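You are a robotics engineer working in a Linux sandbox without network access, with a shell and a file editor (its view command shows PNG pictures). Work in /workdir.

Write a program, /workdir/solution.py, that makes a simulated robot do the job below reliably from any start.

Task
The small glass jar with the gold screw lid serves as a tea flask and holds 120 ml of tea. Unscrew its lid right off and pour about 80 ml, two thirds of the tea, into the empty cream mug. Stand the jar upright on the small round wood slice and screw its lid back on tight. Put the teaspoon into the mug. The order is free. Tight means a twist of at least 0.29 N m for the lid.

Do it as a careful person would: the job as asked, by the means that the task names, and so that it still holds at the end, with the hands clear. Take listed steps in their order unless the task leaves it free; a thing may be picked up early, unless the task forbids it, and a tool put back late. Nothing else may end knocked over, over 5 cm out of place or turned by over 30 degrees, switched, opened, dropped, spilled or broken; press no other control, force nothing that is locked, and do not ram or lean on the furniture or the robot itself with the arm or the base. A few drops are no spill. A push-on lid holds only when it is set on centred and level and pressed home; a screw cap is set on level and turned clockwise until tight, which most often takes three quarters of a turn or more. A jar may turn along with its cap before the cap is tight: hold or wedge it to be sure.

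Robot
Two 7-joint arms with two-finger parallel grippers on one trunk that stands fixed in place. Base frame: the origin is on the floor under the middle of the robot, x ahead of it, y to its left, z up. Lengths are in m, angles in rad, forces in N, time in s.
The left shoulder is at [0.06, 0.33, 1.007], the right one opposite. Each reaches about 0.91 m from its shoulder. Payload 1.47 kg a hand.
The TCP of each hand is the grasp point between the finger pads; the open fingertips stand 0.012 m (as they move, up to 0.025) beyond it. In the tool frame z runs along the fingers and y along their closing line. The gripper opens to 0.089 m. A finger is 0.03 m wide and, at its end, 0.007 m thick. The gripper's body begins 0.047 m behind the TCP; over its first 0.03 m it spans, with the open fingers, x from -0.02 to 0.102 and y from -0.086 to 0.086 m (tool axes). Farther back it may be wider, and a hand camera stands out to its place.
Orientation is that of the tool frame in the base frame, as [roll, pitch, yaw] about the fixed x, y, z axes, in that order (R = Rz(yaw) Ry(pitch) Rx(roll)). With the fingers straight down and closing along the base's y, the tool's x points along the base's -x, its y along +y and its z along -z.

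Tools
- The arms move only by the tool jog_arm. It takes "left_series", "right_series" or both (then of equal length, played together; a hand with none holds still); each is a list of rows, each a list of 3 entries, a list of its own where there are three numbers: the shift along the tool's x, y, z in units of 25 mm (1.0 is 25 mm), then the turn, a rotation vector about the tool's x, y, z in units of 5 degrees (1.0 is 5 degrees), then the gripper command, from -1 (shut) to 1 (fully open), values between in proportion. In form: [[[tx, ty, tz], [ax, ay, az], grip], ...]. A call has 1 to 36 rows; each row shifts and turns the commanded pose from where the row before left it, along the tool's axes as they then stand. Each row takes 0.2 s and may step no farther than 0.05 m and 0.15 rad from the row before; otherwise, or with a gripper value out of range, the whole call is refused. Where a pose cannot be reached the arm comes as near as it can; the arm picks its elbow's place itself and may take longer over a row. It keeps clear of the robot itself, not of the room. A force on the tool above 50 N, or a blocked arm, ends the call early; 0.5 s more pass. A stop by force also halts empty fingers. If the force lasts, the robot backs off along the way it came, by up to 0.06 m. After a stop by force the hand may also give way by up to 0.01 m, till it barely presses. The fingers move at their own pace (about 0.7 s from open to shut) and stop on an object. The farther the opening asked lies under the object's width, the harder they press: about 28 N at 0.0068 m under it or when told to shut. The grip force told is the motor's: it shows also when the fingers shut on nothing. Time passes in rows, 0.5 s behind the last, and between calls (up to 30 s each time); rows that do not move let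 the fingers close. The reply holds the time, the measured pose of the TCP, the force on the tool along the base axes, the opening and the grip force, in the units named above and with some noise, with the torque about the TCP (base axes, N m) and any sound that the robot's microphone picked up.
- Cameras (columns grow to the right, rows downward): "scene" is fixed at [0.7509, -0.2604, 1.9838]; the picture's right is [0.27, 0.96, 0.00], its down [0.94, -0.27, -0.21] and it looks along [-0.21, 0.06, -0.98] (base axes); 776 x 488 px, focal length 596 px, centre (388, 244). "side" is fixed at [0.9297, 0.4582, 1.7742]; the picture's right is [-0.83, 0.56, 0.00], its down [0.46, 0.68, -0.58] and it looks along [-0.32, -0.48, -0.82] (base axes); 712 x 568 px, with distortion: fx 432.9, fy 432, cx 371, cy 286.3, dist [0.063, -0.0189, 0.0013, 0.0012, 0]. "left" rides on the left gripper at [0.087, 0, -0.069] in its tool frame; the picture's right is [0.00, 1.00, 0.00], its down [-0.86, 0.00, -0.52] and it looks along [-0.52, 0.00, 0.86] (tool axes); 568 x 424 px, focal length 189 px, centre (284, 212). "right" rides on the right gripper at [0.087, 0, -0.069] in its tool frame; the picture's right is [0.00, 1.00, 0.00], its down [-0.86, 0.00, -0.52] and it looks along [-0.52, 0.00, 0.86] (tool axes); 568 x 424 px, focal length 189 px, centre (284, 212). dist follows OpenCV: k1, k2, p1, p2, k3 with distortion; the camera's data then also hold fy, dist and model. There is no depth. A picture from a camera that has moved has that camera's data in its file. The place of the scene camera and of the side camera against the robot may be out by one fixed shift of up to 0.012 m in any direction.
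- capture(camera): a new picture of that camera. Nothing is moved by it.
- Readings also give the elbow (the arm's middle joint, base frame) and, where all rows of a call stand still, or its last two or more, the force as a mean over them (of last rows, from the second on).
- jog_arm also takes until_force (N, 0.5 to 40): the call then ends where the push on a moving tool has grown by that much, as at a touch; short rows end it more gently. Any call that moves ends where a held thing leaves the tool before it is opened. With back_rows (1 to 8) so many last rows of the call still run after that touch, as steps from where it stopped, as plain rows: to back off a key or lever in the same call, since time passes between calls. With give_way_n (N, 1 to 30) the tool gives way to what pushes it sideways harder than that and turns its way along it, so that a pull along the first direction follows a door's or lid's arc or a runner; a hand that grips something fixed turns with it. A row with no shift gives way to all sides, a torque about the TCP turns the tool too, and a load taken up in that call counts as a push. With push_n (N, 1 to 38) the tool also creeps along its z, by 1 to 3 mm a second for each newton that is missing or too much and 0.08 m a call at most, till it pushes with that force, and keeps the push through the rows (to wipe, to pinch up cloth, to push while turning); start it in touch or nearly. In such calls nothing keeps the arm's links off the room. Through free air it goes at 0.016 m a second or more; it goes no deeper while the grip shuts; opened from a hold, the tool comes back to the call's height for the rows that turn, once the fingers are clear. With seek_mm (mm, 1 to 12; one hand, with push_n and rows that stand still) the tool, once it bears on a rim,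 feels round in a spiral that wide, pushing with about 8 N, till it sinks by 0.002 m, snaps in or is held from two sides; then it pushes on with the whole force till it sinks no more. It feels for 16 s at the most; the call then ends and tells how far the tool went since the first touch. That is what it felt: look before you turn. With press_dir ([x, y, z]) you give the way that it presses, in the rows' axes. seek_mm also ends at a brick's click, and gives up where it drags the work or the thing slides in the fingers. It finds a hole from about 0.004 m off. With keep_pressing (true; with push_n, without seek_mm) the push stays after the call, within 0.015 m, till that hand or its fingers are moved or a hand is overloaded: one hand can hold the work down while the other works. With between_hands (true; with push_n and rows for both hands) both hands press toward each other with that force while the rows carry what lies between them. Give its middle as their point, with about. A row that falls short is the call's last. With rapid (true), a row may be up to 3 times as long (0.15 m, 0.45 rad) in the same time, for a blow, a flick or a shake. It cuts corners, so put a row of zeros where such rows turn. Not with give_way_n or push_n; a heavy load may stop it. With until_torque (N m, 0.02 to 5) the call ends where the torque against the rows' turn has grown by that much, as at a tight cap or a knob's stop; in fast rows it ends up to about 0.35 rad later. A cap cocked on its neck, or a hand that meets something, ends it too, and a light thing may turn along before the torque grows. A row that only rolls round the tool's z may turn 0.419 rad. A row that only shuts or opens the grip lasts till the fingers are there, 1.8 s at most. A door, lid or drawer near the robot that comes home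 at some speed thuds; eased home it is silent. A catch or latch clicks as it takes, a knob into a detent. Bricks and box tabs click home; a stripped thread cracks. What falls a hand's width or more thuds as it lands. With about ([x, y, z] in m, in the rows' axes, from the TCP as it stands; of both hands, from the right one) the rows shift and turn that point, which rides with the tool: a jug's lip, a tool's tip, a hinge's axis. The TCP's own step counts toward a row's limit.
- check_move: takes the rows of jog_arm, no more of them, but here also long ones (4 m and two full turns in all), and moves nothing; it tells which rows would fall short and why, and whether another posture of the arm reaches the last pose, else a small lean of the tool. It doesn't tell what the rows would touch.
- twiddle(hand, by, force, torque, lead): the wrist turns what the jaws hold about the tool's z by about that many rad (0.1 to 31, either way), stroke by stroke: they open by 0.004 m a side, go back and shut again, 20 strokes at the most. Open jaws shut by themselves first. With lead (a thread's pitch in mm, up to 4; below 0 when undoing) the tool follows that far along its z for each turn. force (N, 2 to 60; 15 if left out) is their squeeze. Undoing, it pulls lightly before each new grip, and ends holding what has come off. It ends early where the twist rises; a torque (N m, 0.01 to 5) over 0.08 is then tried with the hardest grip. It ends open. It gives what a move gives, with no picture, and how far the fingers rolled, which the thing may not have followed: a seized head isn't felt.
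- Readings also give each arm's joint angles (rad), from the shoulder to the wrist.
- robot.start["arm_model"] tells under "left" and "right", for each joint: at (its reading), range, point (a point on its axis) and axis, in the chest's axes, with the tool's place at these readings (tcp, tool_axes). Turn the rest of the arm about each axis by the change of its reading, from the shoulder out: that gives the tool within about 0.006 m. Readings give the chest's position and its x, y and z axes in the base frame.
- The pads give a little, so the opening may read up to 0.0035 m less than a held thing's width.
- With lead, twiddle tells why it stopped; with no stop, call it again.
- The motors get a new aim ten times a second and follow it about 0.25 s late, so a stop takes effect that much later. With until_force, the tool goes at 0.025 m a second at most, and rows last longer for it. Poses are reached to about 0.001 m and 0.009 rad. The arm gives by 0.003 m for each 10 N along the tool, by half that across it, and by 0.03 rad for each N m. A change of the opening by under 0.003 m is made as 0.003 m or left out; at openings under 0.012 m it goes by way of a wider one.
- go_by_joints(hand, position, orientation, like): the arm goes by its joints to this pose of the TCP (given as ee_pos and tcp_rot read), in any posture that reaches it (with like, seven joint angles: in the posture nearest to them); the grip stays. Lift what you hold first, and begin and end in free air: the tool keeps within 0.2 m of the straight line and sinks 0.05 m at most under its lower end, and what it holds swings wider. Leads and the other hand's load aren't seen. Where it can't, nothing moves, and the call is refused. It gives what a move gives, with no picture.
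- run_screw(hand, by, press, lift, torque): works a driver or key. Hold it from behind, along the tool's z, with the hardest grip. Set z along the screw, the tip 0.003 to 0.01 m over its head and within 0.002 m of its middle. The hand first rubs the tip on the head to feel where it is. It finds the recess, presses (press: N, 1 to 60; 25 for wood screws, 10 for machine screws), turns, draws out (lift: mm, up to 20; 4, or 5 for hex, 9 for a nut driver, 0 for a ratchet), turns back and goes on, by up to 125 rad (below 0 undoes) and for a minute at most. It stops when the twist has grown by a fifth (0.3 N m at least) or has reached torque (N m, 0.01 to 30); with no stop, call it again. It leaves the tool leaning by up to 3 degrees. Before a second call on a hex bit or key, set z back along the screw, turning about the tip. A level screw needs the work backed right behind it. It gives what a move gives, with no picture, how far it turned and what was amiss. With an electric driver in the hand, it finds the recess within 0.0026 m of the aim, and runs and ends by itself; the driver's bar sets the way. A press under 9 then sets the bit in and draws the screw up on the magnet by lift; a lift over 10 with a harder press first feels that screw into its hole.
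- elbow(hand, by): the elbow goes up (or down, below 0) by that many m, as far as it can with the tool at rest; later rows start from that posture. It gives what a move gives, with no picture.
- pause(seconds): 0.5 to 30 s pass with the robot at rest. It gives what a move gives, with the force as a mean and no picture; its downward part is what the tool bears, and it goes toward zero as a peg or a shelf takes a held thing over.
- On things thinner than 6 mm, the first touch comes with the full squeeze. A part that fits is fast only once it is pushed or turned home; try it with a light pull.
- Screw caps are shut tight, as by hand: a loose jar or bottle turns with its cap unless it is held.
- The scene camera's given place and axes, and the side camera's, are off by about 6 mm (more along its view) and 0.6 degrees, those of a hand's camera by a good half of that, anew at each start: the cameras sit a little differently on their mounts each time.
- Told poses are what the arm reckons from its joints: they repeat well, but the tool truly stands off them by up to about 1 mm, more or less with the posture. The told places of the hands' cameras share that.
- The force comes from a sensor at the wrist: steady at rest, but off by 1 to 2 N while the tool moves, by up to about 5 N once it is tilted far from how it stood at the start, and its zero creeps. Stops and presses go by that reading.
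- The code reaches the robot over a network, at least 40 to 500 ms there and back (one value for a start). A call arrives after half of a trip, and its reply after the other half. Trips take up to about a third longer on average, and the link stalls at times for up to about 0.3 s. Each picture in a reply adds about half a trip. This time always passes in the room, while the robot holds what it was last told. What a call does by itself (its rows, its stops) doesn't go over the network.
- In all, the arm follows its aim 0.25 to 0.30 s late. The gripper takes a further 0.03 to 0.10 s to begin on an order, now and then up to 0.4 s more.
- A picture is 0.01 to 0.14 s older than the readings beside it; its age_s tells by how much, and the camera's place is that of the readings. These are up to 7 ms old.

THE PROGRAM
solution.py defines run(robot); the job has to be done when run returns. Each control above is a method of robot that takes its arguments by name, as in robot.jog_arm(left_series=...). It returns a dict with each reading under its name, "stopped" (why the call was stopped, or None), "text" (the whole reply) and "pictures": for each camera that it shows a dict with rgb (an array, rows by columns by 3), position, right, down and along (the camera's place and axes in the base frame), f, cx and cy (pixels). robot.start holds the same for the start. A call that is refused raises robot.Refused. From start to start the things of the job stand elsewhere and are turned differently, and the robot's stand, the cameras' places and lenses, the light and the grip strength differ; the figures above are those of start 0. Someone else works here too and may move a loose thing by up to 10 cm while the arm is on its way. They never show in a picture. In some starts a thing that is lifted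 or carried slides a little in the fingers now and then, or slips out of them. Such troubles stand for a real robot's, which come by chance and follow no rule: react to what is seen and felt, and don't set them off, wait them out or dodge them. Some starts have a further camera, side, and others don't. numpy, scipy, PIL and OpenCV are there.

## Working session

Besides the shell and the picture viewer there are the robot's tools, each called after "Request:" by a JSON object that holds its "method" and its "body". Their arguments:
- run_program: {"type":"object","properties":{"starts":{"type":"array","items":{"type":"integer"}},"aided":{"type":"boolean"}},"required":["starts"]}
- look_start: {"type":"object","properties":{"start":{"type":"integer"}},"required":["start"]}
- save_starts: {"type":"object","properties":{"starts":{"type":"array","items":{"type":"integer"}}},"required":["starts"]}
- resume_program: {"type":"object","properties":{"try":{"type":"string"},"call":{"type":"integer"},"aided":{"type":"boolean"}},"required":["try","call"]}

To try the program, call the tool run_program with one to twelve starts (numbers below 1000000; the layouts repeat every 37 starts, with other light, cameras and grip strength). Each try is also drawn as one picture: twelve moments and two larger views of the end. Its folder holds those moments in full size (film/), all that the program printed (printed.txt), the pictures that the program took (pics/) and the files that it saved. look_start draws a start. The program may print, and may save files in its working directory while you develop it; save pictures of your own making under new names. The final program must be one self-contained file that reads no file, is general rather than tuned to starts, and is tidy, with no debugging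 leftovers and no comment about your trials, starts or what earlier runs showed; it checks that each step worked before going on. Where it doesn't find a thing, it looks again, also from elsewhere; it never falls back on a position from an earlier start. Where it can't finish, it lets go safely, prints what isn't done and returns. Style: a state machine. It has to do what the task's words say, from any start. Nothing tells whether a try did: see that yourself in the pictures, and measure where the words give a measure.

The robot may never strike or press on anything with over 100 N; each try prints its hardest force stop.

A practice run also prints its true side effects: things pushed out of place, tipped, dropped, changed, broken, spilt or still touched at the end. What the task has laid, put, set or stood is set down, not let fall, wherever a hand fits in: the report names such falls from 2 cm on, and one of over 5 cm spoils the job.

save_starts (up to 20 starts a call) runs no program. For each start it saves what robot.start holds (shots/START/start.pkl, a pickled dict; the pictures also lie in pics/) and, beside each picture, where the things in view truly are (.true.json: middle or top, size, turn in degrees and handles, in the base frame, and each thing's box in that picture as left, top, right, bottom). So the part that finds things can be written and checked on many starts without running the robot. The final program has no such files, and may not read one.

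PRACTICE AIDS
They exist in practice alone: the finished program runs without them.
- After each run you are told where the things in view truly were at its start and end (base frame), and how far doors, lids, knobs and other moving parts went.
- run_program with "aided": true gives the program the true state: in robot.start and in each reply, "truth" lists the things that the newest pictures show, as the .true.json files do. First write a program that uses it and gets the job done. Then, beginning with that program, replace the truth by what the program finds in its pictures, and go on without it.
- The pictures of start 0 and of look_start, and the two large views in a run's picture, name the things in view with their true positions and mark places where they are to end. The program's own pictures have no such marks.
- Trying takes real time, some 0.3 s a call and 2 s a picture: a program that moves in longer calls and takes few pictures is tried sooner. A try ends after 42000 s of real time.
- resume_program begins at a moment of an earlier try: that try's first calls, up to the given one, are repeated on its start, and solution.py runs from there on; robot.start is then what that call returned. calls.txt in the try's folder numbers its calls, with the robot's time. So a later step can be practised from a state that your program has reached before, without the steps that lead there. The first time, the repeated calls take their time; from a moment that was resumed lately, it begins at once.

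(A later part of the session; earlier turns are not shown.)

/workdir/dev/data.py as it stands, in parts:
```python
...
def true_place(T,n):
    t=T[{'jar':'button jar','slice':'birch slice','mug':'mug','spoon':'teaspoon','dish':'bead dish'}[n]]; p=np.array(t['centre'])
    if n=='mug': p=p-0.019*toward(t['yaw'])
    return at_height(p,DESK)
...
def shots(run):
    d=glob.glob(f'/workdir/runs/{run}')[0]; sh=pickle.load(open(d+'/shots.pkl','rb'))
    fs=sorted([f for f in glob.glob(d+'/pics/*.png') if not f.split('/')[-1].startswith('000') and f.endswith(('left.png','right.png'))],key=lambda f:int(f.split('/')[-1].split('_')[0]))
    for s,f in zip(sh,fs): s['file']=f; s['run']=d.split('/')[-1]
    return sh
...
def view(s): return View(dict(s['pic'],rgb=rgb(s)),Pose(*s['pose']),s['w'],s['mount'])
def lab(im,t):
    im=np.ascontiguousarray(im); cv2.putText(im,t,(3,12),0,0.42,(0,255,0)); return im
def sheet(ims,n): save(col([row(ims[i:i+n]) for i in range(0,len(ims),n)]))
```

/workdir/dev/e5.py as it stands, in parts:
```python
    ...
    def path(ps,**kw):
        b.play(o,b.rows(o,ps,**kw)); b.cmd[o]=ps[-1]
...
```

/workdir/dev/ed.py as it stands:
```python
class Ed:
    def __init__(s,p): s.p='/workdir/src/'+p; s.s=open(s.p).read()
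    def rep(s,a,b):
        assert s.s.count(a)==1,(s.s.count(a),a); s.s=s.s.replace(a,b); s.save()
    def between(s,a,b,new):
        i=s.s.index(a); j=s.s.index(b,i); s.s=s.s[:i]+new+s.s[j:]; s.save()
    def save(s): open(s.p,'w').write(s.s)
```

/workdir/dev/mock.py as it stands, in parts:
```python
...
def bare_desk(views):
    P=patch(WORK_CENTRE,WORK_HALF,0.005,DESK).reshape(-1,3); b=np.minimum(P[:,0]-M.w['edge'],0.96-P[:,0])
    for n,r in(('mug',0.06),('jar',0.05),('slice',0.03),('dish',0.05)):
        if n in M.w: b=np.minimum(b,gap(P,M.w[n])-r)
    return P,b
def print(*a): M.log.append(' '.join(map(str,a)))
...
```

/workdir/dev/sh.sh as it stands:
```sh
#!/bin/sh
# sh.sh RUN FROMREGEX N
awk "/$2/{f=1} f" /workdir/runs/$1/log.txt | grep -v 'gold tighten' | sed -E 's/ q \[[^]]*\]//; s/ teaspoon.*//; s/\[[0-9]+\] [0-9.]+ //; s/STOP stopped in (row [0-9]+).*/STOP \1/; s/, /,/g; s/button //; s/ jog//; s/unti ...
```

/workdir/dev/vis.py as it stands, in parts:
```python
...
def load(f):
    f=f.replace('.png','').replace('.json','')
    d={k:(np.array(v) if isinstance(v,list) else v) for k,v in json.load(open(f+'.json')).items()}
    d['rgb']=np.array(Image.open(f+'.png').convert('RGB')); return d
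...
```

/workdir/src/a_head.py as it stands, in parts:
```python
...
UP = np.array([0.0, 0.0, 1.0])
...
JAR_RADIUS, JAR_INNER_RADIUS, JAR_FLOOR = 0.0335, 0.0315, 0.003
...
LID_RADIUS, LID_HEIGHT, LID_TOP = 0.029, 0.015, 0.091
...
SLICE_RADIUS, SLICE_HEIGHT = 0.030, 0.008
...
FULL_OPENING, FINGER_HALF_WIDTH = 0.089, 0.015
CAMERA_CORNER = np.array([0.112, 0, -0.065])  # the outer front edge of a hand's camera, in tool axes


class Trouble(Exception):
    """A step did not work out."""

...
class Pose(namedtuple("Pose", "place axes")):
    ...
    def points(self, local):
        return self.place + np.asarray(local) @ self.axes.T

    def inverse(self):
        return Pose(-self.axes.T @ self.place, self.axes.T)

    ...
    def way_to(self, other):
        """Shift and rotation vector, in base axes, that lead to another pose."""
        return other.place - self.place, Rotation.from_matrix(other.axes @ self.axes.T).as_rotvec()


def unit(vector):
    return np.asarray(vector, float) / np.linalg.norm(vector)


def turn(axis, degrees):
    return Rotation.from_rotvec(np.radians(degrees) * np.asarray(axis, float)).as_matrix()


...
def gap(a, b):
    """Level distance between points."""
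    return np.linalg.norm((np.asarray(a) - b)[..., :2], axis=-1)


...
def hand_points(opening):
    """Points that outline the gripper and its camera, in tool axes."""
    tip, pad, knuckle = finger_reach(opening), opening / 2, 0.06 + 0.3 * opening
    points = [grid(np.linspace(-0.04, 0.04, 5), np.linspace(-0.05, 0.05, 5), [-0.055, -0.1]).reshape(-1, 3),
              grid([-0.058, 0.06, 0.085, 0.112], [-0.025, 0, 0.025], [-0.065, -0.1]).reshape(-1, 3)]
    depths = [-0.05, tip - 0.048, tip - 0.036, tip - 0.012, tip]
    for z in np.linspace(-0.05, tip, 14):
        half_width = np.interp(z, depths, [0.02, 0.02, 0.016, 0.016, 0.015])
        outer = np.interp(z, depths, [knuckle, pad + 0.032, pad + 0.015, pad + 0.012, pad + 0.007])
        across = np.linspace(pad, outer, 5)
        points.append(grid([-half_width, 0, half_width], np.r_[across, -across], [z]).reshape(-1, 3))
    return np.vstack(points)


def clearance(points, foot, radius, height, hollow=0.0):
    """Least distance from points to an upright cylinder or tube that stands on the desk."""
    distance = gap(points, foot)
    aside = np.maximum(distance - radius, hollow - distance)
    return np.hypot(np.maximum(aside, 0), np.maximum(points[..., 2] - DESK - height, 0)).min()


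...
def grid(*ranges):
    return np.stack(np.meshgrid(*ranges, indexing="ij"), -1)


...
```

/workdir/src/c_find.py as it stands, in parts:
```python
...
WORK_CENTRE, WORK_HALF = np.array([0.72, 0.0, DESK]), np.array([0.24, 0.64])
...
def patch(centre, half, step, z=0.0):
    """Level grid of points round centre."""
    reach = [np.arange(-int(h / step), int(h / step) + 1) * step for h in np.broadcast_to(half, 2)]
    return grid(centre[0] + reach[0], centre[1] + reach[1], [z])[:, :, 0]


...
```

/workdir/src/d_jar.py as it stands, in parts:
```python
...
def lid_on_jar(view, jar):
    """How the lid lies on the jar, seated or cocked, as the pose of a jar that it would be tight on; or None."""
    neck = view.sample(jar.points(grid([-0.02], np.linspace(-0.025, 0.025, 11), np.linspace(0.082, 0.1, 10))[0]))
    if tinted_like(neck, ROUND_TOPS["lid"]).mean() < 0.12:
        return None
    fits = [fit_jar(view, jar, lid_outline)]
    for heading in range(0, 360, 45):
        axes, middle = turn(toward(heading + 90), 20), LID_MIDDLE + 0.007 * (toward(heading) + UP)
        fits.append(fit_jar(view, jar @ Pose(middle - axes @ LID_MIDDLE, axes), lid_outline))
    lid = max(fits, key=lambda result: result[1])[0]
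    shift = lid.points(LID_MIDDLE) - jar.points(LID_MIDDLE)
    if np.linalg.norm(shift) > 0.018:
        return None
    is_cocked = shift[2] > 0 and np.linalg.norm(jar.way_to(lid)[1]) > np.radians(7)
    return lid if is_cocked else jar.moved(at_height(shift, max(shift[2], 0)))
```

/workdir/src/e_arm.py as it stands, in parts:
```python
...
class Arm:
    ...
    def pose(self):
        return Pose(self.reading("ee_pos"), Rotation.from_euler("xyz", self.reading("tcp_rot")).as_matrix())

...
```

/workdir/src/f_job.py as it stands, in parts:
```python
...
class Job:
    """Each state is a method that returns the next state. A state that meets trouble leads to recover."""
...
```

```bash
cd /workdir && dev/sh.sh 034_start19 'INJECTED skew' 62 | grep -v 'SIGHT gold' | cut -c1-140
```

```text
Trouble in set_lid_on: INJECTED skew
76 set_lid_on l 1  [.6596,-.1991,.9526] [.012,-1.495,2.405] F [.0,-.3,-1.3] T [.05,.04,-.01] w .0653 25.1 
77 LOOK set_lid_on left jar [.658,-.2,.97] t13 y-176.0 lid [.658,-.439,1.045] t1 y118.0
78 set_lid_on l 2  [.6582,-.1993,.9554] [-3.14,-1.422,-.724] F [.0,-.3,-1.4] T [.01,-.02,.02] w .0653 25.3 
79 set_lid_on l 1  [.6574,-.1985,.9559] [3.141,-1.426,-.724] F [.1,-.4,-1.3] T [.07,.05,.0] w .0653 25.6 
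80 set_lid_on r 25  [.6589,-.1982,1.062] [3.142,-.006,-.033] F [.1,.3,-.1] T [-.06,.0,-.01] w .0564 25.8 
81 set_lid_on r 1  [.6573,-.1983,1.0512] [3.14,-.007,-.032] F [-.1,-.4,-.3] T [.02,-.04,-.02] w .0564 26.1 
82 set_lid_on r 18 {'force': 4} [.6581,-.1979,1.0235] [3.134,-.011,-.032] F [.1,.5,.8] T [-.12,.0,.0] w .0564 26.4 STOP row 18
83 tighten r 1  [.658,-.1979,1.023] [3.135,-.009,-.023] F [.0,.3,-.2] T [-.05,.0,-.01] w .0595 .2 
84 tighten r 1  [.6581,-.198,1.023] [3.135,-.009,-.023] F [.0,.4,-.1] T [-.06,.0,-.01] w .0636 .0 
85 tighten r 1  [.6581,-.198,1.023] [3.135,-.009,-.023] F [.0,.3,-.1] T [-.06,.0,-.01] w .0883 .0 
86 tighten r 2  [.6576,-.1978,1.0512] [3.135,-.009,-.023] F [.0,.5,.0] T [-.09,.0,.0] w .0883 .0 
87 tighten r 3  [.6594,-.2007,1.0494] [-3.14,.0,-.032] F [-.1,.3,.1] T [-.05,-.01,-.01] w .0883 .1 
88 LOOK tighten left jar [.657,-.201,.964] t3 y-176.0 lid [.662,-.199,1.011] t18 y-28.0
89 tighten r 1  [.6637,-.198,1.047] [-3.14,.0,-.032] F [-.1,.1,-.4] T [-.03,-.03,-.01] w .0883 .3 
90 tighten r 5 {'force': 6} [.6627,-.1978,1.0267] [-3.14,.0,-.032] F [-.3,.5,-.1] T [-.09,-.05,.0] w .0883 .1 
91 tighten r 1  [.6631,-.1983,1.0264] [-3.14,.003,-.028] F [-.7,-1.3,.2] T [-.09,-.02,-.01] w .0569 27.5 
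92 tighten r 20 {'push_n': 5,'torque': .15} [.6647,-.2012,1.0221] [3.136,-.002,-.461] F [-.5,-.8,.1] T [-.03,-.01,.01] w .0569 28.0 STOP row
93 tighten r 1  [.6647,-.2012,1.0226] [3.136,-.002,-.531] F [-.2,-.3,.1] T [-.06,-.01,-.01] w .0569 27.7 
94 tighten r 1  [.6645,-.2015,1.0229] [3.134,-.002,-.602] F [-.3,-.8,.9] T [-.15,.02,.01] w .0569 28.1 
95 tighten r 1  [.6652,-.2023,1.0232] [3.134,-.007,-.674] F [1.0,-1.8,2.0] T [-.17,.04,.06] w .0569 28.3 
96 tighten r 1  [.6654,-.2025,1.023] [3.136,-.003,-.742] F [1.1,-2.6,2.0] T [-.19,.03,.07] w .0569 27.6 
97 tighten r 1  [.6649,-.2024,1.0235] [3.131,-.01,-.808] F [.5,-2.7,1.7] T [-.22,.01,.08] w .0569 28.0 
98 tighten r 1  [.665,-.2029,1.0232] [3.138,-.009,-.878] F [-.2,-3.5,1.9] T [-.15,.07,.11] w .0569 27.5 
99 tighten r 1  [.6651,-.204,1.0236] [3.138,-.01,-.946] F [.6,-4.4,2.0] T [-.2,.04,.17] w .0569 27.6 
100 tighten r 1  [.6655,-.2052,1.0239] [3.138,-.012,-1.018] F [1.2,-5.8,2.0] T [-.19,.02,.21] w .0569 28.5 
101 tighten r 1  [.6643,-.2024,1.0241] [3.138,-.01,-1.089] F [-1.1,-3.4,2.6] T [-.05,.13,.06] w .0569 27.0 
102 tighten r 1  [.6649,-.2025,1.024] [3.135,-.005,-1.159] F [-.5,-4.0,3.0] T [-.17,.11,.07] w .0569 28.3 
103 tighten r 1  [.6647,-.2035,1.0239] [3.134,-.01,-1.229] F [-1.0,-3.9,2.7] T [-.17,.07,.09] w .0569 27.4 
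104 tighten r 1  [.6647,-.2039,1.024] [3.14,-.012,-1.298] F [-.9,-4.2,2.4] T [-.22,.07,.1] w .0569 28.2 
105 tighten r 1  [.6643,-.2038,1.0237] [3.136,-.012,-1.367] F [-1.1,-5.0,3.1] T [-.19,.05,.12] w .0569 27.4 
106 tighten r 1  [.6645,-.2046,1.0237] [3.14,-.007,-1.436] F [-1.5,-4.8,3.1] T [-.25,.07,.13] w .0569 28.2 
107 tighten r 11 {'force': 7} [.6645,-.201,1.052] [3.141,.0,-1.437] F [-.1,.4,-.4] T [-.07,.0,-.01] w .0569 27.5 
Trouble in tighten: the lid has not caught its thread
108 set_lid_on l 1  [.6581,-.1984,.9555] [-3.131,-1.424,-.73] F [.2,-.3,-1.5] T [.03,.01,-.01] w .0653 25.2 
109 LOOK set_lid_on left jar [.657,-.2,.962] t5 y-176.0 lid [.664,-.199,1.039] t18 y-107.0
110 set_lid_on l 1  [.6601,-.2002,.9658] [3.114,-1.34,-.691] F [.4,-.5,-1.7] T [.02,.0,.0] w .0653 24.9 
111 set_lid_on r 13  [.6609,-.1999,1.059] [3.136,.0,-.028] F [-.3,.7,-.2] T [-.1,-.05,-.02] w .0564 27.5 
112 set_lid_on r 1  [.6602,-.2004,1.0502] [3.136,-.002,-.03] F [-.1,.6,-.2] T [-.09,-.02,.0] w .0564 27.3 
113 set_lid_on r 1  [.6603,-.2,1.0484] [-3.14,.005,-.021] F [-.2,.7,-.3] T [-.12,-.04,-.01] w .0564 27.3 
114 set_lid_on r 18 {'force': 4} [.6608,-.1997,1.0425] [-3.14,-.001,-.021] F [-.2,.3,.9] T [-.09,-.09,-.02] w .0564 27.6 STOP row 7
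115 set_lid_on r 3 {'push_n': 6,'seek_mm': 6} [.6557,-.2012,1.0375] [3.141,-.006,.003] F [-1.3,-.2,5.5] T [-.19,-.06,.0] w .0564 27.8 
116 tighten r 1  [.6559,-.1999,1.0335] [3.137,.002,.004] F [-.1,.5,-.1] T [-.08,-.02,-.01] w .0595 .1 
117 tighten r 1  [.6559,-.1999,1.0333] [3.137,.002,.004] F [-.2,.5,.0] T [-.08,-.03,-.01] w .0636 .0 
118 tighten r 1  [.6559,-.2,1.0333] [3.137,.002,.004] F [-.2,.5,.0] T [-.08,-.03,-.01] w .0888 .2 
119 tighten r 1  [.6552,-.2006,1.0498] [3.137,.0,.004] F [-.1,.9,.1] T [-.14,-.02,-.01] w .0888 .3 
120 tighten r 3  [.6623,-.1999,1.048] [-3.14,.002,-.026] F [-.2,.7,-.1] T [-.12,-.04,-.01] w .0888 .0 
121 LOOK tighten left jar [.66,-.202,.97] t1 y-176.0 lid [.643,-.199,1.014] t37 y-26.0
122 tighten r 7  [.6482,-.1668,1.042] [2.354,-.154,.11] F [3.2,-.2,2.3] T [.05,-.05,-.12] w .0893 .1 
123 tighten r 5 {'force': 6} [.6471,-.1693,1.0367] [2.354,-.145,.11] F [.6,-.3,1.4] T [.01,.05,-.07] w .0893 .0 STOP row 4
Trouble in tighten: the fingers met something beside the lid
124 tighten r 1  [.6473,-.1696,1.0372] [2.356,-.133,.119] F [.5,-1.0,1.6] T [.06,.04,-.04] w .0893 .1 
125 tighten r 1  [.6479,-.1689,1.0451] [2.356,-.133,.119] F [-.1,-.5,.6] T [.02,.04,-.03] w .0888 .2 
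126 tighten r 8  [.6592,-.202,1.0446] [3.141,.002,-.029] F [-.4,.9,-.6] T [-.13,-.07,-.01] w .0888 .0 
127 LOOK tighten left jar [.658,-.204,.965] t1 y-176.0 lid [.641,-.202,1.01] t37 y-26.0
128 tighten r 7  [.6465,-.1694,1.0378] [2.36,-.157,.112] F [2.4,-.3,2.6] T [.13,-.06,-.06] w .0893 .1 
```

```bash
cd /workdir && grep -n 'stand_jar' runs/034_start3/log.txt | tail -26 | sed -E 's/ q \[[^]]*\]//; s/ teaspoon.*//; s/^[0-9]+://; s/\[[0-9]+\] [0-9.]+ //; s/STOP stopped in (row [0-9]+).*/STOP \1/; s/, /,/g; s/button //; s/0\./\./g' | cut -c1-150; awk '{print $4}' runs/034_start3/log.txt | grep -E '^[a-z]+_[a-z_]+$|survey|recover' | uniq | tr '\n' ' '
```

```text
Trouble in stand_jar: INJECTED tip
422 stand_jar jog r 14  [.4715,-.2642,.9889] [3.14,-.177,.164] F [.8,.1,-1.4] T [-.05,.15,.03] w .0567 28.3 
423 LOOK stand_jar right jar [.476,-.264,.935] t0 y-11.0 lid [.476,-.264,.976] t0 y-15.0
   SIGHT stand_jar slice fit .91 [.671,-.231] err [1.3,2.3]
424 stand_jar jog r 14  [.6699,-.2304,.882] [-3.141,-.175,.166] F [.7,.3,-1.7] T [-.06,.11,.02] w .0567 27.9 
425 stand_jar jog r 1  [.6692,-.2307,.8829] [-3.142,-.175,.157] F [.7,.5,-1.3] T [-.08,.13,.01] w .0567 27.8 
426 LOOK stand_jar right jar [.673,-.231,.829] t0 y-12.0 lid [.673,-.231,.869] t0 y-16.0
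   SIGHT stand_jar slice fit .36 [.778,-.086] err [108.0,146.9]
427 stand_jar jog r 23 {'until_force': 4} [.6702,-.2306,.8563] [-3.142,-.175,.157] F [1.0,.2,.6] T [-.04,.15,.03] w .0567 28.0 STOP row 16
428 LOOK stand_jar right jar [.674,-.231,.802] t0 y-12.0 lid [.674,-.231,.842] t0 y-16.0
   SIGHT stand_jar jar fit .64 [.673,-.23] err [-1.4,1.0]
429 stand_jar jog r 1  [.6702,-.2306,.8562] [-3.142,-.175,.157] F [.5,.1,.4] T [-.03,.08,.02] w .0595 .0 
430 stand_jar jog r 1  [.6702,-.2306,.8562] [-3.142,-.175,.157] F [.7,.3,.6] T [-.06,.11,.02] w .0637 .1 
431 stand_jar jog r 1  [.6702,-.2306,.8562] [-3.142,-.175,.157] F [.7,.2,.4] T [-.04,.1,.02] w .0756 .1 
432 LOOK stand_jar right jar [.674,-.231,.802] t0 y-12.0 lid [.674,-.231,.842] t0 y-16.0
   SIGHT stand_jar jar fit .62 [.673,-.23] err [-.7,1.0]
433 stand_jar jog r 6  [.6692,-.2318,.9888] [-3.138,-.171,.166] F [.8,.3,.2] T [-.07,.11,.02] w .0756 .0 
434 stand_jar jog r 1  [.6696,-.2314,.9899] [-3.14,-.173,.166] F [.6,.6,.6] T [-.12,.1,.01] w .0889 .1 
435 stand_jar go_ r 0  [.5872,-.2441,.9606] [-3.14,-.525,.159] F [.9,.2,.6] T [-.04,.15,.02] w .0889 .1 
436 LOOK stand_jar right jar [.674,-.231,.802] t0 y-12.0 lid [.674,-.231,.842] t0 y-16.0
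437 stand_jar go_ r 0  [.5596,-.42,1.0003] [-3.134,-.611,-.002] F [.7,.2,.7] T [-.03,.14,.0] w .0889 .0 
   SIGHT stand_jar jar fit .84 [.675,-.229] err [.6,1.6]
   SIGHT stand_jar slice fit .30 [.829,-.177] err [158.9,56.3]
survey take_jar pass_jar_on take_jar hand_over approach_mug set_lid_on pull_at_lid park_lid_hand set_lid_on renew_grip take_back recover survey right_jar put_down survey take_jar pass_jar_on take_jar recover survey right_jar put_down survey right_jar put_down survey take_jar pass_jar_on take_jar stand_jar take_spoon put_down survey take_spoon put_spoon_in 
```

```bash
cd /workdir && python3 - <<'E'
import sys; sys.path.insert(0,'dev')
from ed import Ed
e=Ed('d_jar.py')
e.rep('''    lid = max(fits, key=lambda result: result[1])[0]
    shift''','''    lid, fit = max(fits, key=lambda result: result[1])
    shift''')
e.rep('''    is_cocked = shift[2] > 0 and np.linalg.norm(jar.way_to(lid)[1]) > np.radians(7)''','''    is_cocked = np.linalg.norm(jar.way_to(lid)[1]) > np.radians(7) and (fit > 0.6 or shift[2] > 0)''')
E
cat > /tmp/l3.py <<'E'
exec(open('/workdir/dev/data.py').read())
import os
for r in ('034_start19','034_start13','034_start25','034_start3'):
  for s in shots(r):
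    if s['state']=='tighten' and s['n']<125:
        jar=Pose(*s['pose'])@Pose(*s['jih']); lid=lid_on_jar(view(s),jar)
        print(r,s['n'],lid and round(np.degrees(np.linalg.norm(jar.way_to(lid)[1]))),s['truth']['lid']['tilt'])
for r in sorted(os.listdir('/workdir/runs')):
    if r[:3]<'018' or not os.path.exists(f'/workdir/runs/{r}/shots.pkl'): continue
    sh=pickle.load(open(f'/workdir/runs/{r}/shots.pkl','rb'))
    on=[s for s in sh if 'button jar' in s['new'] and abs(s['truth']['button jar']['centre'][2]-0.802)<0.0011 and 'birch slice' in s['truth']]
    if len(on)>3:
        d=[gap(s['truth']['button jar']['centre'],np.array(s['truth']['birch slice']['centre']))*1000 for s in on]
        m=gap(on[-1]['truth']['button jar']['centre'],np.array(on[2]['truth']['button jar']['centre']))*1000
        if m>1.5: print(r,len(on),'moved %.1f'%m,np.round(d[::max(1,len(d)//10)]).tolist())
E
python3 /tmp/l3.py
```

```text
034_start19 88 19 18
034_start19 121 44 37
034_start13 89 0 1
034_start13 107 0 0
034_start25 94 0 0
034_start25 112 0 1
034_start3 109 0 0
019_start77 10 moved 5.0 [9.0, 9.0, 9.0, 9.0, 9.0, 9.0, 9.0, 9.0, 9.0, 14.0]
020_start19 109 moved 30.0 [13.0, 13.0, 43.0, 43.0, 43.0, 43.0, 43.0, 43.0, 43.0, 43.0, 43.0]
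020_start28 22 moved 15.5 [15.0, 15.0, 15.0, 15.0, 15.0, 15.0, 15.0, 15.0, 15.0, 2.0, 2.0]
034_start3 12 moved 5.4 [4.0, 4.0, 4.0, 4.0, 4.0, 4.0, 4.0, 4.0, 4.0, 4.0, 4.0, 10.0]
```

```bash
cd /workdir && for r in 034_start3 019_start77; do grep 'put_spoon_in' runs/$r/log.txt | tail -14 | sed -E 's/ teaspoon.*//; s/\[[0-9]+\] [0-9.]+ //; s/STOP stopped in (row [0-9]+).*/STOP \1/; s/, /,/g; s/button //; s/0\./\./g; s/put_spoon_in //' | cut -c1-170; echo; done; ls runs/034_start3/film | tail -5
```

```text
472 go_ r 0  [.7554,-.1867,.9607] [-3.136,-.644,.201] F [1.0,.5,.0] T [-.06,.14,-.01] w .0073 28.1 q [.19,.46,.02,1.73,-.01,.31,.0] 
473 LOOK right jar [.674,-.231,.802] t0 y-12.0 lid [.674,-.231,.842] t0 y-16.0
   SIGHT mug fit .68 [.839,-.171] err [-.3,2.9]
474 go_ r 0  [.8527,-.1678,.9915] [3.132,-1.4,.209] F [1.1,.4,.4] T [-.01,.08,-.01] w .0073 27.6 q [-.04,.93,.45,1.48,.16,-.65,-.47] 
475 jog r 26 {'until_force': 3} [.8391,-.1705,.8676] [-3.108,-1.393,.176] F [1.1,.0,.6] T [.0,.1,.07] w .0073 27.8 q [-.05,1.19,.44,1.43,-.01,-.82,-.4] 
476 jog r 1  [.839,-.1704,.8674] [-3.108,-1.393,.176] F [1.2,-.1,.8] T [.01,.1,.08] w .0178 .1 q [-.05,1.19,.44,1.43,-.01,-.82,-.4] 
477 jog r 17  [.8135,-.175,.9986] [3.129,-1.398,.213] F [1.0,.3,.9] T [-.01,.12,.03] w .0178 .1 q [-.1,.81,.47,1.7,.14,-.74,-.43] 
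478 jog r 1  [.8137,-.1754,.9989] [3.129,-1.398,.213] F [.8,.1,1.0] T [-.01,.12,.04] w .0889 .0 q [-.1,.81,.47,1.7,.14,-.74,-.43] 
479 go_ r 0  [.7553,-.1881,.9608] [-3.137,-.646,.201] F [.8,.1,.6] T [-.02,.12,.05] w .0889 .0 q [.18,.46,.02,1.73,-.0,.31,.0] 
480 LOOK right jar [.679,-.229,.802] t0 y-1.0 lid [.679,-.229,.842] t0 y-14.0
481 go_ r 0  [.5604,-.4196,1.0002] [-3.14,-.609,.005] F [.9,.0,.4] T [.0,.14,.03] w .0889 .1 q [-.13,-.22,-.05,2.43,.3,.35,-.44] 

157 go_ r 0  [.7548,-.1894,.9605] [-3.138,-.647,.194] F [.6,.2,-.3] T [-.04,.05,-.02] w .0072 28.4 q [.2,.45,.0,1.74,-.01,.3,.01] 
158 LOOK right jar [.675,-.225,.802] t0 y54.0 lid [.675,-.225,.842] t0 y104.0
   SIGHT mug fit .75 [.839,-.173] err [-.3,1.0]
159 go_ r 0  [.8528,-.1695,.992] [3.129,-1.4,.215] F [.4,.5,-.2] T [-.02,.02,-.08] w .0072 27.8 q [-.04,.93,.44,1.48,.14,-.65,-.45] 
160 jog r 26 {'until_force': 3} [.8389,-.1718,.8652] [-3.134,-1.389,.188] F [.1,.5,-.6] T [-.02,-.05,-.08] w .0072 27.5 q [-.03,1.19,.41,1.43,.02,-.82,-.4] 
161 jog r 1  [.8388,-.1727,.8655] [-3.136,-1.389,.188] F [.2,.4,-.2] T [-.01,-.02,-.05] w .018 .0 q [-.03,1.18,.41,1.43,.01,-.82,-.39] 
162 jog r 17  [.8132,-.1768,.9981] [3.133,-1.396,.213] F [.3,.4,-.2] T [-.03,.0,-.06] w .018 .0 q [-.1,.8,.46,1.71,.13,-.74,-.42] 
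163 jog r 1  [.8132,-.1772,.998] [-3.108,-1.398,.171] F [.5,.2,-.2] T [-.02,-.01,-.02] w .0888 .1 q [-.1,.8,.47,1.71,.12,-.74,-.41] 
164 go_ r 0  [.7543,-.1895,.9596] [3.138,-.649,.2] F [.2,.3,-.2] T [-.04,.0,-.03] w .0888 .0 q [.2,.45,.0,1.74,-.01,.3,.01] 
165 LOOK right jar [.678,-.221,.802] t0 y57.0 lid [.678,-.221,.842] t0 y107.0
166 go_ r 0  [.5607,-.4194,1.0] [-3.141,-.613,-.003] F [.4,.6,-.3] T [-.08,.02,-.05] w .0888 .0 q [-.19,-.22,.01,2.43,.32,.34,-.45] 

07_356s.png
08_498s.png
09_649s.png
10_721s.png
11_822s.png
```

```bash
cd /workdir && cat > /tmp/w1.py <<'E'
exec(open('/workdir/dev/data.py').read())
class R: pass
ims=[]
for st in sorted(glob.glob('/workdir/shots/*/start.pkl')):
    r=R(); r.start=pickle.load(open(st,'rb'))
    if 'side' not in r.start['pictures']: continue
    job=Job(r)
    for arm in job.arms:
        c=r.start['pictures']['side']; A=np.column_stack([c['right'],c['down'],c['along']])
        def px(P):
            L=(P-np.array(c['position']))@A
            return cv2.projectPoints(L.reshape(-1,3),np.zeros(3),np.zeros(3),np.array([[c['f'],0,c['cx']],[0,c.get('fy',c['f']),c['cy']],[0,0,1.]]),np.array(c.get('dist',[0]*5),float))[0].reshape(-1,2)
        ctr=arm.pose.points([0,0,-0.17]); p=px(ctr)[0]; d=np.linalg.norm(ctr-c['position']); H,W=c['rgb'].shape[:2]
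        h=int(0.2*c['f']/d); ray=unit(ctr-c['position'])
        if not(h<p[0]<W-h and h<p[1]<H-h) : continue
        im=np.array(c['rgb'])[int(p[1])-h:int(p[1])+h,int(p[0])-h:int(p[0])+h]; k=400/(2*h); im=cv2.resize(im,(400,400),interpolation=cv2.INTER_CUBIC)
        side=unit(np.cross(ray,arm.pose.axes[:,2]))
        for z in np.arange(0,-0.36,-0.05):
            for s in(-0.05,0.05):
                q=(px(arm.pose.points([0,0,z])+s*side)[0]-[int(p[0])-h,int(p[1])-h])*k; cv2.circle(im,tuple(q.astype(int).tolist()),2,(255,0,0),-1)
        ims.append((abs(ray[2])*d,im))
print([np.round(arm.zero_pose.inverse().points(p),3).tolist() for p in arm.pivots[3:]],len(ims))
ims.sort(key=lambda x:x[0]); sheet([i for _,i in ims[:6]],3)
E
python3 /tmp/w1.py
```

```text
[[0.296, -0.246, -0.08], [0.056, -0.052, -0.247], [0.056, -0.052, -0.247], [0.0, -0.0, -0.15]] 3
```

View /tmp/m.png

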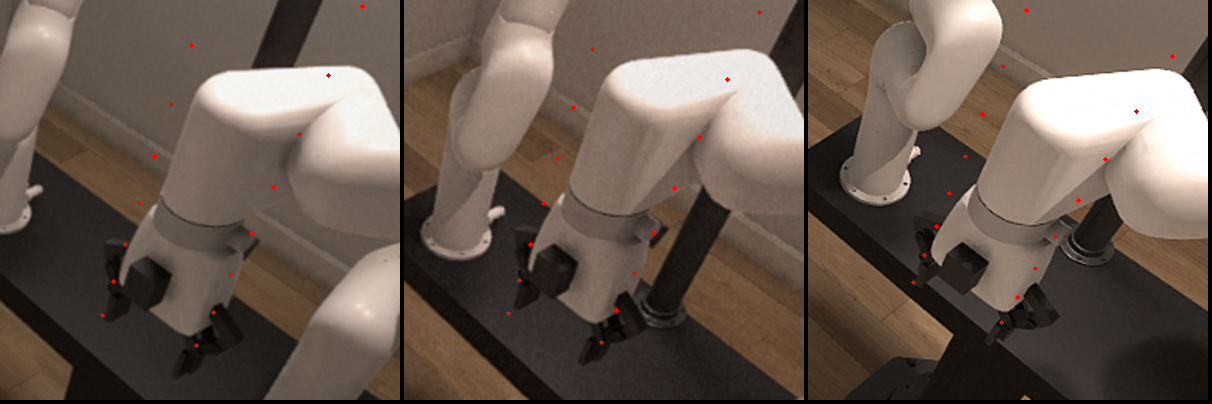

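```bash
cd /workdir && grep -c WRIST src/a_head.py; python3 - <<'E'
import sys; sys.path.insert(0,'dev')
from ed import Ed
e=Ed('a_head.py')
e.rep('''in tool axes


class Trouble''','''in tool axes
WRIST, WRIST_RADIUS = np.array([-0.076, 0, -0.247]), 0.048  # hangs under a leaning hand, in tool axes


class Trouble''')
e.rep('''outline the gripper and its camera, in tool axes."""''','''outline the gripper, its camera and the wrist as it may swivel, in tool axes."""''')
e.rep('''        points.append(grid([-half_width, 0, half_width], np.r_[across, -across], [z]).reshape(-1, 3))
''','''        points.append(grid([-half_width, 0, half_width], np.r_[across, -across], [z]).reshape(-1, 3))
    ball = [WRIST_RADIUS * unit(way) for way in itertools.product((-1, 0, 1), repeat=3) if any(way)]
    for swivel in (-25, 0, 25):
        points += [centre + ball for centre in np.linspace([0, 0, -0.14], turn(UP, swivel) @ WRIST, 6)]
''')
E
cat > /tmp/w2.py <<'E'
exec(open('/workdir/dev/data.py').read())
import os,re
class R: start=pickle.load(open('/workdir/shots/0/start.pkl','rb'))
for r in sorted(os.listdir('/workdir/runs')):
    if r[:3]<'018' or not os.path.exists(f'/workdir/runs/{r}/shots.pkl'): continue
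    L=[l for l in open(f'/workdir/runs/{r}/log.txt') if 'put_spoon_in jog' in l and 'until_force' in l]
    if not L: continue
    a=[eval(x) for x in re.findall(r'\[[^\]]*,[^\]]*\]',L[-1])]
    pose=Pose(np.array(a[0]),Rotation.from_euler('xyz',a[1]).as_matrix())
    sh=[s for s in pickle.load(open(f'/workdir/runs/{r}/shots.pkl','rb')) if s['state']=='put_spoon_in']
    T=sh[0]['truth']; P=pose.points(hand_points(0.014))
    c=clearance(P,true_place(T,'jar'),JAR_RADIUS,LID_TOP+SLICE_HEIGHT); d=clearance(P,true_place(T,'dish'),T['bead dish']['size'][0]/2,T['bead dish']['size'][2]) if 'bead dish' in T else 1
    if min(c,d)<0.06 or P[:,2].min()<0.775: print(r,int(r.split('start')[1])%37,'jar %.3f dish %.3f low %.3f j7 %.2f'%(c,d,P[:,2].min(),a[4][6]),'moved %.1f'%(1000*gap(true_place(T,'jar'),true_place(sh[-1]['truth'],'jar'))))
E
python3 /tmp/w2.py; cat dev/mock.py | head -60; ls shots | wc -l
```

```text
0
018_start48 11 jar 0.049 dish 0.338 low 0.821 j7 0.00 moved 0.0
018_start63 26 jar 0.206 dish 0.452 low 0.755 j7 1.31 moved 0.0
019_start59 22 jar 0.026 dish 0.505 low 0.834 j7 0.02 moved 0.0
019_start77 3 jar 0.000 dish 0.267 low 0.788 j7 -0.40 moved 5.0
020_start10 10 jar 0.014 dish 0.530 low 0.835 j7 -0.00 moved 0.0
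020_start28 28 jar 0.035 dish 0.451 low 0.787 j7 2.60 moved 0.0
020_start49 12 jar 0.028 dish 0.452 low 0.834 j7 -2.09 moved 0.0
020_start88 14 jar 0.040 dish 0.467 low 0.834 j7 0.01 moved 0.0
023_start28 28 jar 0.039 dish 0.453 low 0.788 j7 2.60 moved 0.0
023_start65 28 jar 0.036 dish 0.452 low 0.789 j7 2.60 moved 0.0
024_start28 28 jar 0.036 dish 0.451 low 0.734 j7 2.75 moved 0.0
026_start8 8 jar 0.050 dish 0.474 low 0.834 j7 -0.02 moved 0.0
029_start13 13 jar 0.018 dish 0.580 low 0.835 j7 0.00 moved 0.0
030_start5 5 jar 0.413 dish 0.280 low 0.767 j7 -1.23 moved 0.0
031_start13 13 jar 0.018 dish 0.579 low 0.835 j7 -0.00 moved 0.0
034_start3 3 jar 0.000 dish 0.265 low 0.789 j7 -0.40 moved 5.4
"""Kinematic mock: planning feasibility + state machine logic, no pictures."""
exec(open('/workdir/dev/data.py').read())
import random, traceback, builtins
START=pickle.load(open('/workdir/shots/0/start.pkl','rb')); LS=pickle.load(open('/workdir/dev/layouts.pkl','rb'))
def stack():
    f=sys._getframe(); n=[]
    while f:
        if isinstance(f.f_locals.get('self'),Job): n.append(f.f_code.co_name)
        f=f.f_back
    return n
class V:
    def __init__(s,arm): s.tool=arm.pose; s.place=arm.pose.points(arm.mount)
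    def hide(s,p): pass
class Mock:
    class Refused(Exception): pass
    def __init__(s,w,fault=0,seed=0):
        s.start=START; s.w=w; s.fault=fault; s.rng=random.Random(seed); s.log=[]; s.held={}; s.lid_on=True; s.n=0; s.minfree=1; s.states=[]; s.poured=0
    def arm(s,h): return s.job.arms[HANDS.index(h)]
    def reply(s,a,q,w=None,stopped=None):
        s.n+=1; assert s.n<5000,'endless'
        st=[x for x in stack() if x!='run'][-1]
        if not s.states or s.states[-1]!=st+a.hand[0].upper() and s.states[-1][:-1]!=st: s.states.append(st+a.hand[0].upper())
        p=a.kinematics(q)[0]; h=a.hand
        r={h+'_ee_pos':p.place,h+'_tcp_rot':Rotation.from_matrix(p.axes).as_euler('xyz'),h+'_joint angles':q,'stopped':stopped}
        if w is not None: r[h+'_grip_width']=w
        r[h+'_wrist_torque']=[0,0,0.5*('screw_down' in stack())]
        if h in s.held and s.held[h][0]!='glass' and s.rng.random()<s.fault and not (s.held[h][0]=='lid' and s.lid_on):
            k=s.held.pop(h)[0]; r[h+'_grip_width']=0.0; s.log.append('SLIP '+k)
            if not (k=='jar' and s.held): s.w[k]=np.array([np.clip(p.place[0],0.62,0.75),p.place[1],DESK])
        return r
    def go_by_joints(s,hand,position,like,orientation):
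        if s.rng.random()<s.fault: raise s.Refused('fault')
        return s.reply(s.arm(hand),np.array(like))
    def jog_arm(s,**k):
        h='left' if 'left_series' in k else 'right'; a=s.arm(h); p=a.pose; q=a.reading('joint angles'); st=stack(); w=None
        if s.rng.random()<s.fault: return s.reply(a,q,None,'blocked (fault)')
        g=(k[h+'_series'][0][2]+1)/2*FULL_OPENING
        if g>0:
            w=g
            if h in s.held:
                kind,rel=s.held.pop(h); at=p@rel
                if kind in('jar','spoon') and not s.held and 'put_spoon_in' not in st:
                    s.w[kind]=at_height(at.place,DESK)
                    if at.place[2]>DESK+0.02: s.log.append('DROPPED '+kind)
                    if kind=='spoon': s.w['sh']=heading_of(at.axes[:,0])
                if kind=='glass' and not s.held and p.place[2]>0.85: s.log.append('DROPPED glass')
                if kind=='lid' and not s.lid_on:
                    if 'tighten' in st: s.lid_on=True
                    elif p.place[2]>0.85: s.log.append('DROPPED lid')
        elif h not in s.held and float(a.reading('grip_width'))>0.001:
            kind='spoon' if 'take_spoon' in st else 'glass' if 'hand_over' in st else 'jar' if {'take_jar','take_back'}&set(st) else 'lid'
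            at=Pose(s.w.pop(kind),turn(UP,s.w['sh'] if kind=='spoon' else 0)) if kind in s.w else s.job.station()
            s.held[h]=(kind,p.inverse()@at); w={'spoon':0.008,'glass':0.066}.get(kind,0.057)
        for t,r,_ in k[h+'_series']:
            n=p@Pose(np.array(t)*0.025,Rotation.from_rotvec(np.radians(5*np.array(r))).as_matrix())
            assert np.linalg.norm(t)*0.025<=0.05 and np.radians(5*np.linalg.norm(r))<=0.15
            for m in steps_along(p,[n],0.02,0.06): q,f=a.solve(m,q)
            if f<s.minfree: s.minfree,s.minat=f,st[-2]
            p=n
            if 'until_torque' in k and a is s.job.lid_arm and s.job.roll_of(p)<-110: return s.reply(a,q,w,'asked')
40
```

```bash
cd /workdir && sed -n 61,140p dev/mock.py; cat > /tmp/w3.py <<'E'
exec(open('/workdir/dev/data.py').read())
import os
for r in sorted(os.listdir('/workdir/runs')):
    if r[:3] not in('020','023','034') or not os.path.exists(f'/workdir/runs/{r}/shots.pkl'): continue
    sh=[s for s in shots(r) if s['state']=='survey'][:4]
    p,b=bare_desk([view(s) for s in sh]); print(r[-8:],'%.3f'%(p[b>0.02,0].min()-0.02),'dish x %.3f'%sh[-1]['truth']['bead dish']['centre'][0],end=' | ')
E
python3 /tmp/w3.py
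```

```text
            if 'until_force' in k:
                kind,rel=s.held.get(h,(None,None))
                if ('pull_at_lid' in st and 'tighten' in st or 'set_lid_on' in st and p.place[2]<(s.job.held_jar()@s.job.grip_on_lid).place[2]+0.001
                    or p.points(hand_points(g))[:,2].min()<DESK+0.0005 or kind in('jar','glass') and (p@rel).place[2]<DESK+0.001+0.008*('stand_jar' in st)): return s.reply(a,q,w,'asked')
        if 'pull_at_lid' in st: s.lid_on=False
        return s.reply(a,q,w)
Arm.look=lambda a:V(a)
mount_error=lambda v:np.zeros(3)
def sight(views,name,centre=WORK_CENTRE,half=WORK_HALF):
    w=M.w
    if name not in w or M.rng.random()<3*M.fault or np.any(np.abs(w[name]-centre)[:2]>half) or name=='slice' and 'jar' in w and gap(w['jar'],w['slice'])<0.02: return Sighting(0.1,np.array(centre),0)
    return Sighting(0.9,at_height(w[name],centre[2]),w['sh'])
handle_heading=lambda v,m:M.w['hh']
fit_jar=lambda v,g,*o:(g,0.1 if M.rng.random()<3*M.fault else 0.6)
lid_on_jar=lambda v,j:j if M.lid_on else None
tea_in_jar=lambda *a:120; tea_in_mug=lambda *a:80; spoon_in_mug=lambda *a:0.1 if "spoon" in M.w else 0.9
def bare_desk(views):
    P=patch(WORK_CENTRE,WORK_HALF,0.005,DESK).reshape(-1,3); b=np.minimum(P[:,0]-M.w['edge'],0.96-P[:,0])
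    for n,r in(('mug',0.06),('jar',0.05),('slice',0.03),('dish',0.05)):
        if n in M.w: b=np.minimum(b,gap(P,M.w[n])-r)
    return P,b
def print(*a): M.log.append(' '.join(map(str,a)))
def world(k):
    T=LS[k%37]; w={n:true_place(T,n) for n in('jar','mug','slice','spoon')}; w['sh']=T['teaspoon']['yaw']; w['hh']=T['mug']['yaw']
    w['edge']=min(0.65,min(w[n][0] for n in('jar','mug','slice','spoon'))-0.06)
    if k>=37:
        r=np.random.default_rng(k)
        while 1:
            v={n:w[n]+np.r_[r.uniform(-0.02,0.04),r.uniform(-0.06,0.06),0] for n in('jar','mug','slice','spoon')}
            if all(gap(v[a],v[b])>(0.14 if 'mug' in(a,b) or 'spoon' in (a,b) else 0.1) for a,b in itertools.combinations(v,2)): break
        w.update(v,sh=r.uniform(-180,180),hh=r.uniform(-180,180))
    return w
def trial(k,fault=0):
    global M
    M=Mock(world(k),fault,k); M.job=j=Job(M); t=time.time(); w0=dict(M.w)
    try: j.run()
    except Exception: M.log.append('CRASH '+traceback.format_exc()[-700:])
    notes=[f'{n}x {l}' for l,n in Counter(l for l in M.log if not l.startswith(('The mug holds','The job is done','The lid is on by'))).items()]
    extra=[x for x in M.states if x[:-1] in('pass_jar_on','put_down','renew_grip','let_go','fetch_lid')]
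    return dict(k=k,notes=notes,extra=extra,roll=j.pour_roll,free=(round(M.minfree,3),M.minat),t=round(time.time()-t),states=M.states,pour=j.pour_arm.hand[0],d={n:[round(gap(w0[n],a.shoulder),2) for a in j.arms] for n in('jar','mug','slice','spoon')})
if __name__=='__main__':
    from multiprocessing import Pool
    a,b=int(sys.argv[1]),int(sys.argv[2]); fault=float(sys.argv[3]) if len(sys.argv)>3 else 0
    with Pool() as P: R=P.starmap(trial,[(k,fault) for k in range(a,b)],1)
    for r in R:
        if fault:
            bad=[n for n in r['notes'] if any(x in n for x in('CRASH','DROPPED','Not done'))]
            if bad: builtins.print(r['k'],r['notes'] if len(sys.argv)>4 else bad)
        elif r['notes'] or r['extra'] or r['roll'] or r['free'][0]<0.03: builtins.print(r['k'],r['pour'],'roll',r['roll'],r['free'],r['t'],'s',*r['extra'],*r['notes'],str(r['d']).replace('np.float64','') if r['notes'] else '')
_start10 0.510 dish x 0.655 | _start19 0.580 dish x 0.705 | _start27 0.515 dish x 0.705 | _start28 0.530 dish x 0.705 | _start34 0.530 dish x 0.646 | _start36 0.485 dish x 0.705 | _start49 0.580 dish x 0.705 | _start58 0.495 dish x 0.705 | _start68 0.520 dish x 0.580 | _start88 0.520 dish x 0.705 | _start19 0.580 dish x 0.705 | _start28 0.510 dish x 0.705 | _start29 0.480 dish x 0.655 | _start30 0.495 dish x 0.705 | _start33 0.485 dish x 0.705 | _start65 0.580 dish x 0.705 | 3_start7 0.480 dish x 0.655 | _start74 0.490 dish x 0.705 | 3_start8 0.620 dish x 0.755 | _start93 0.580 dish x 0.705 | _start13 0.580 dish x 0.705 | _start19 0.580 dish x 0.705 | _start25 0.580 dish x 0.705 | 4_start3 0.620 dish x 0.755 | 
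```

```bash
cd /workdir && cat > /tmp/w3.py <<'E'
exec(open('/workdir/dev/data.py').read())
import os
ims=[]
for r in sorted(os.listdir('/workdir/runs')):
    if r[:3] not in('018','019','020','023','026','029','034') or not os.path.exists(f'/workdir/runs/{r}/shots.pkl'): continue
    sh=[s for s in shots(r) if s['state']=='survey'][:4]
    vs=[view(s) for s in sh]; p,b=bare_desk(vs); e=[p[b>t,0].min()-t for t in(0.02,0.042,0.055,0.07)]
    if max(e[1:])-min(e[1:])>0.015:
        print(r,np.round(e,3))
        n=patch(WORK_CENTRE,WORK_HALF,0.005).shape[:2]; ims.append(lab(cv2.resize(np.dstack([(b.reshape(n)>t)*255 for t in (0,0.042,0.055)]).astype(np.uint8),None,fx=2,fy=2),r))
if ims: sheet(ims[:6],2)
print(len(ims))
E
python3 /tmp/w3.py
```

```text
0
```

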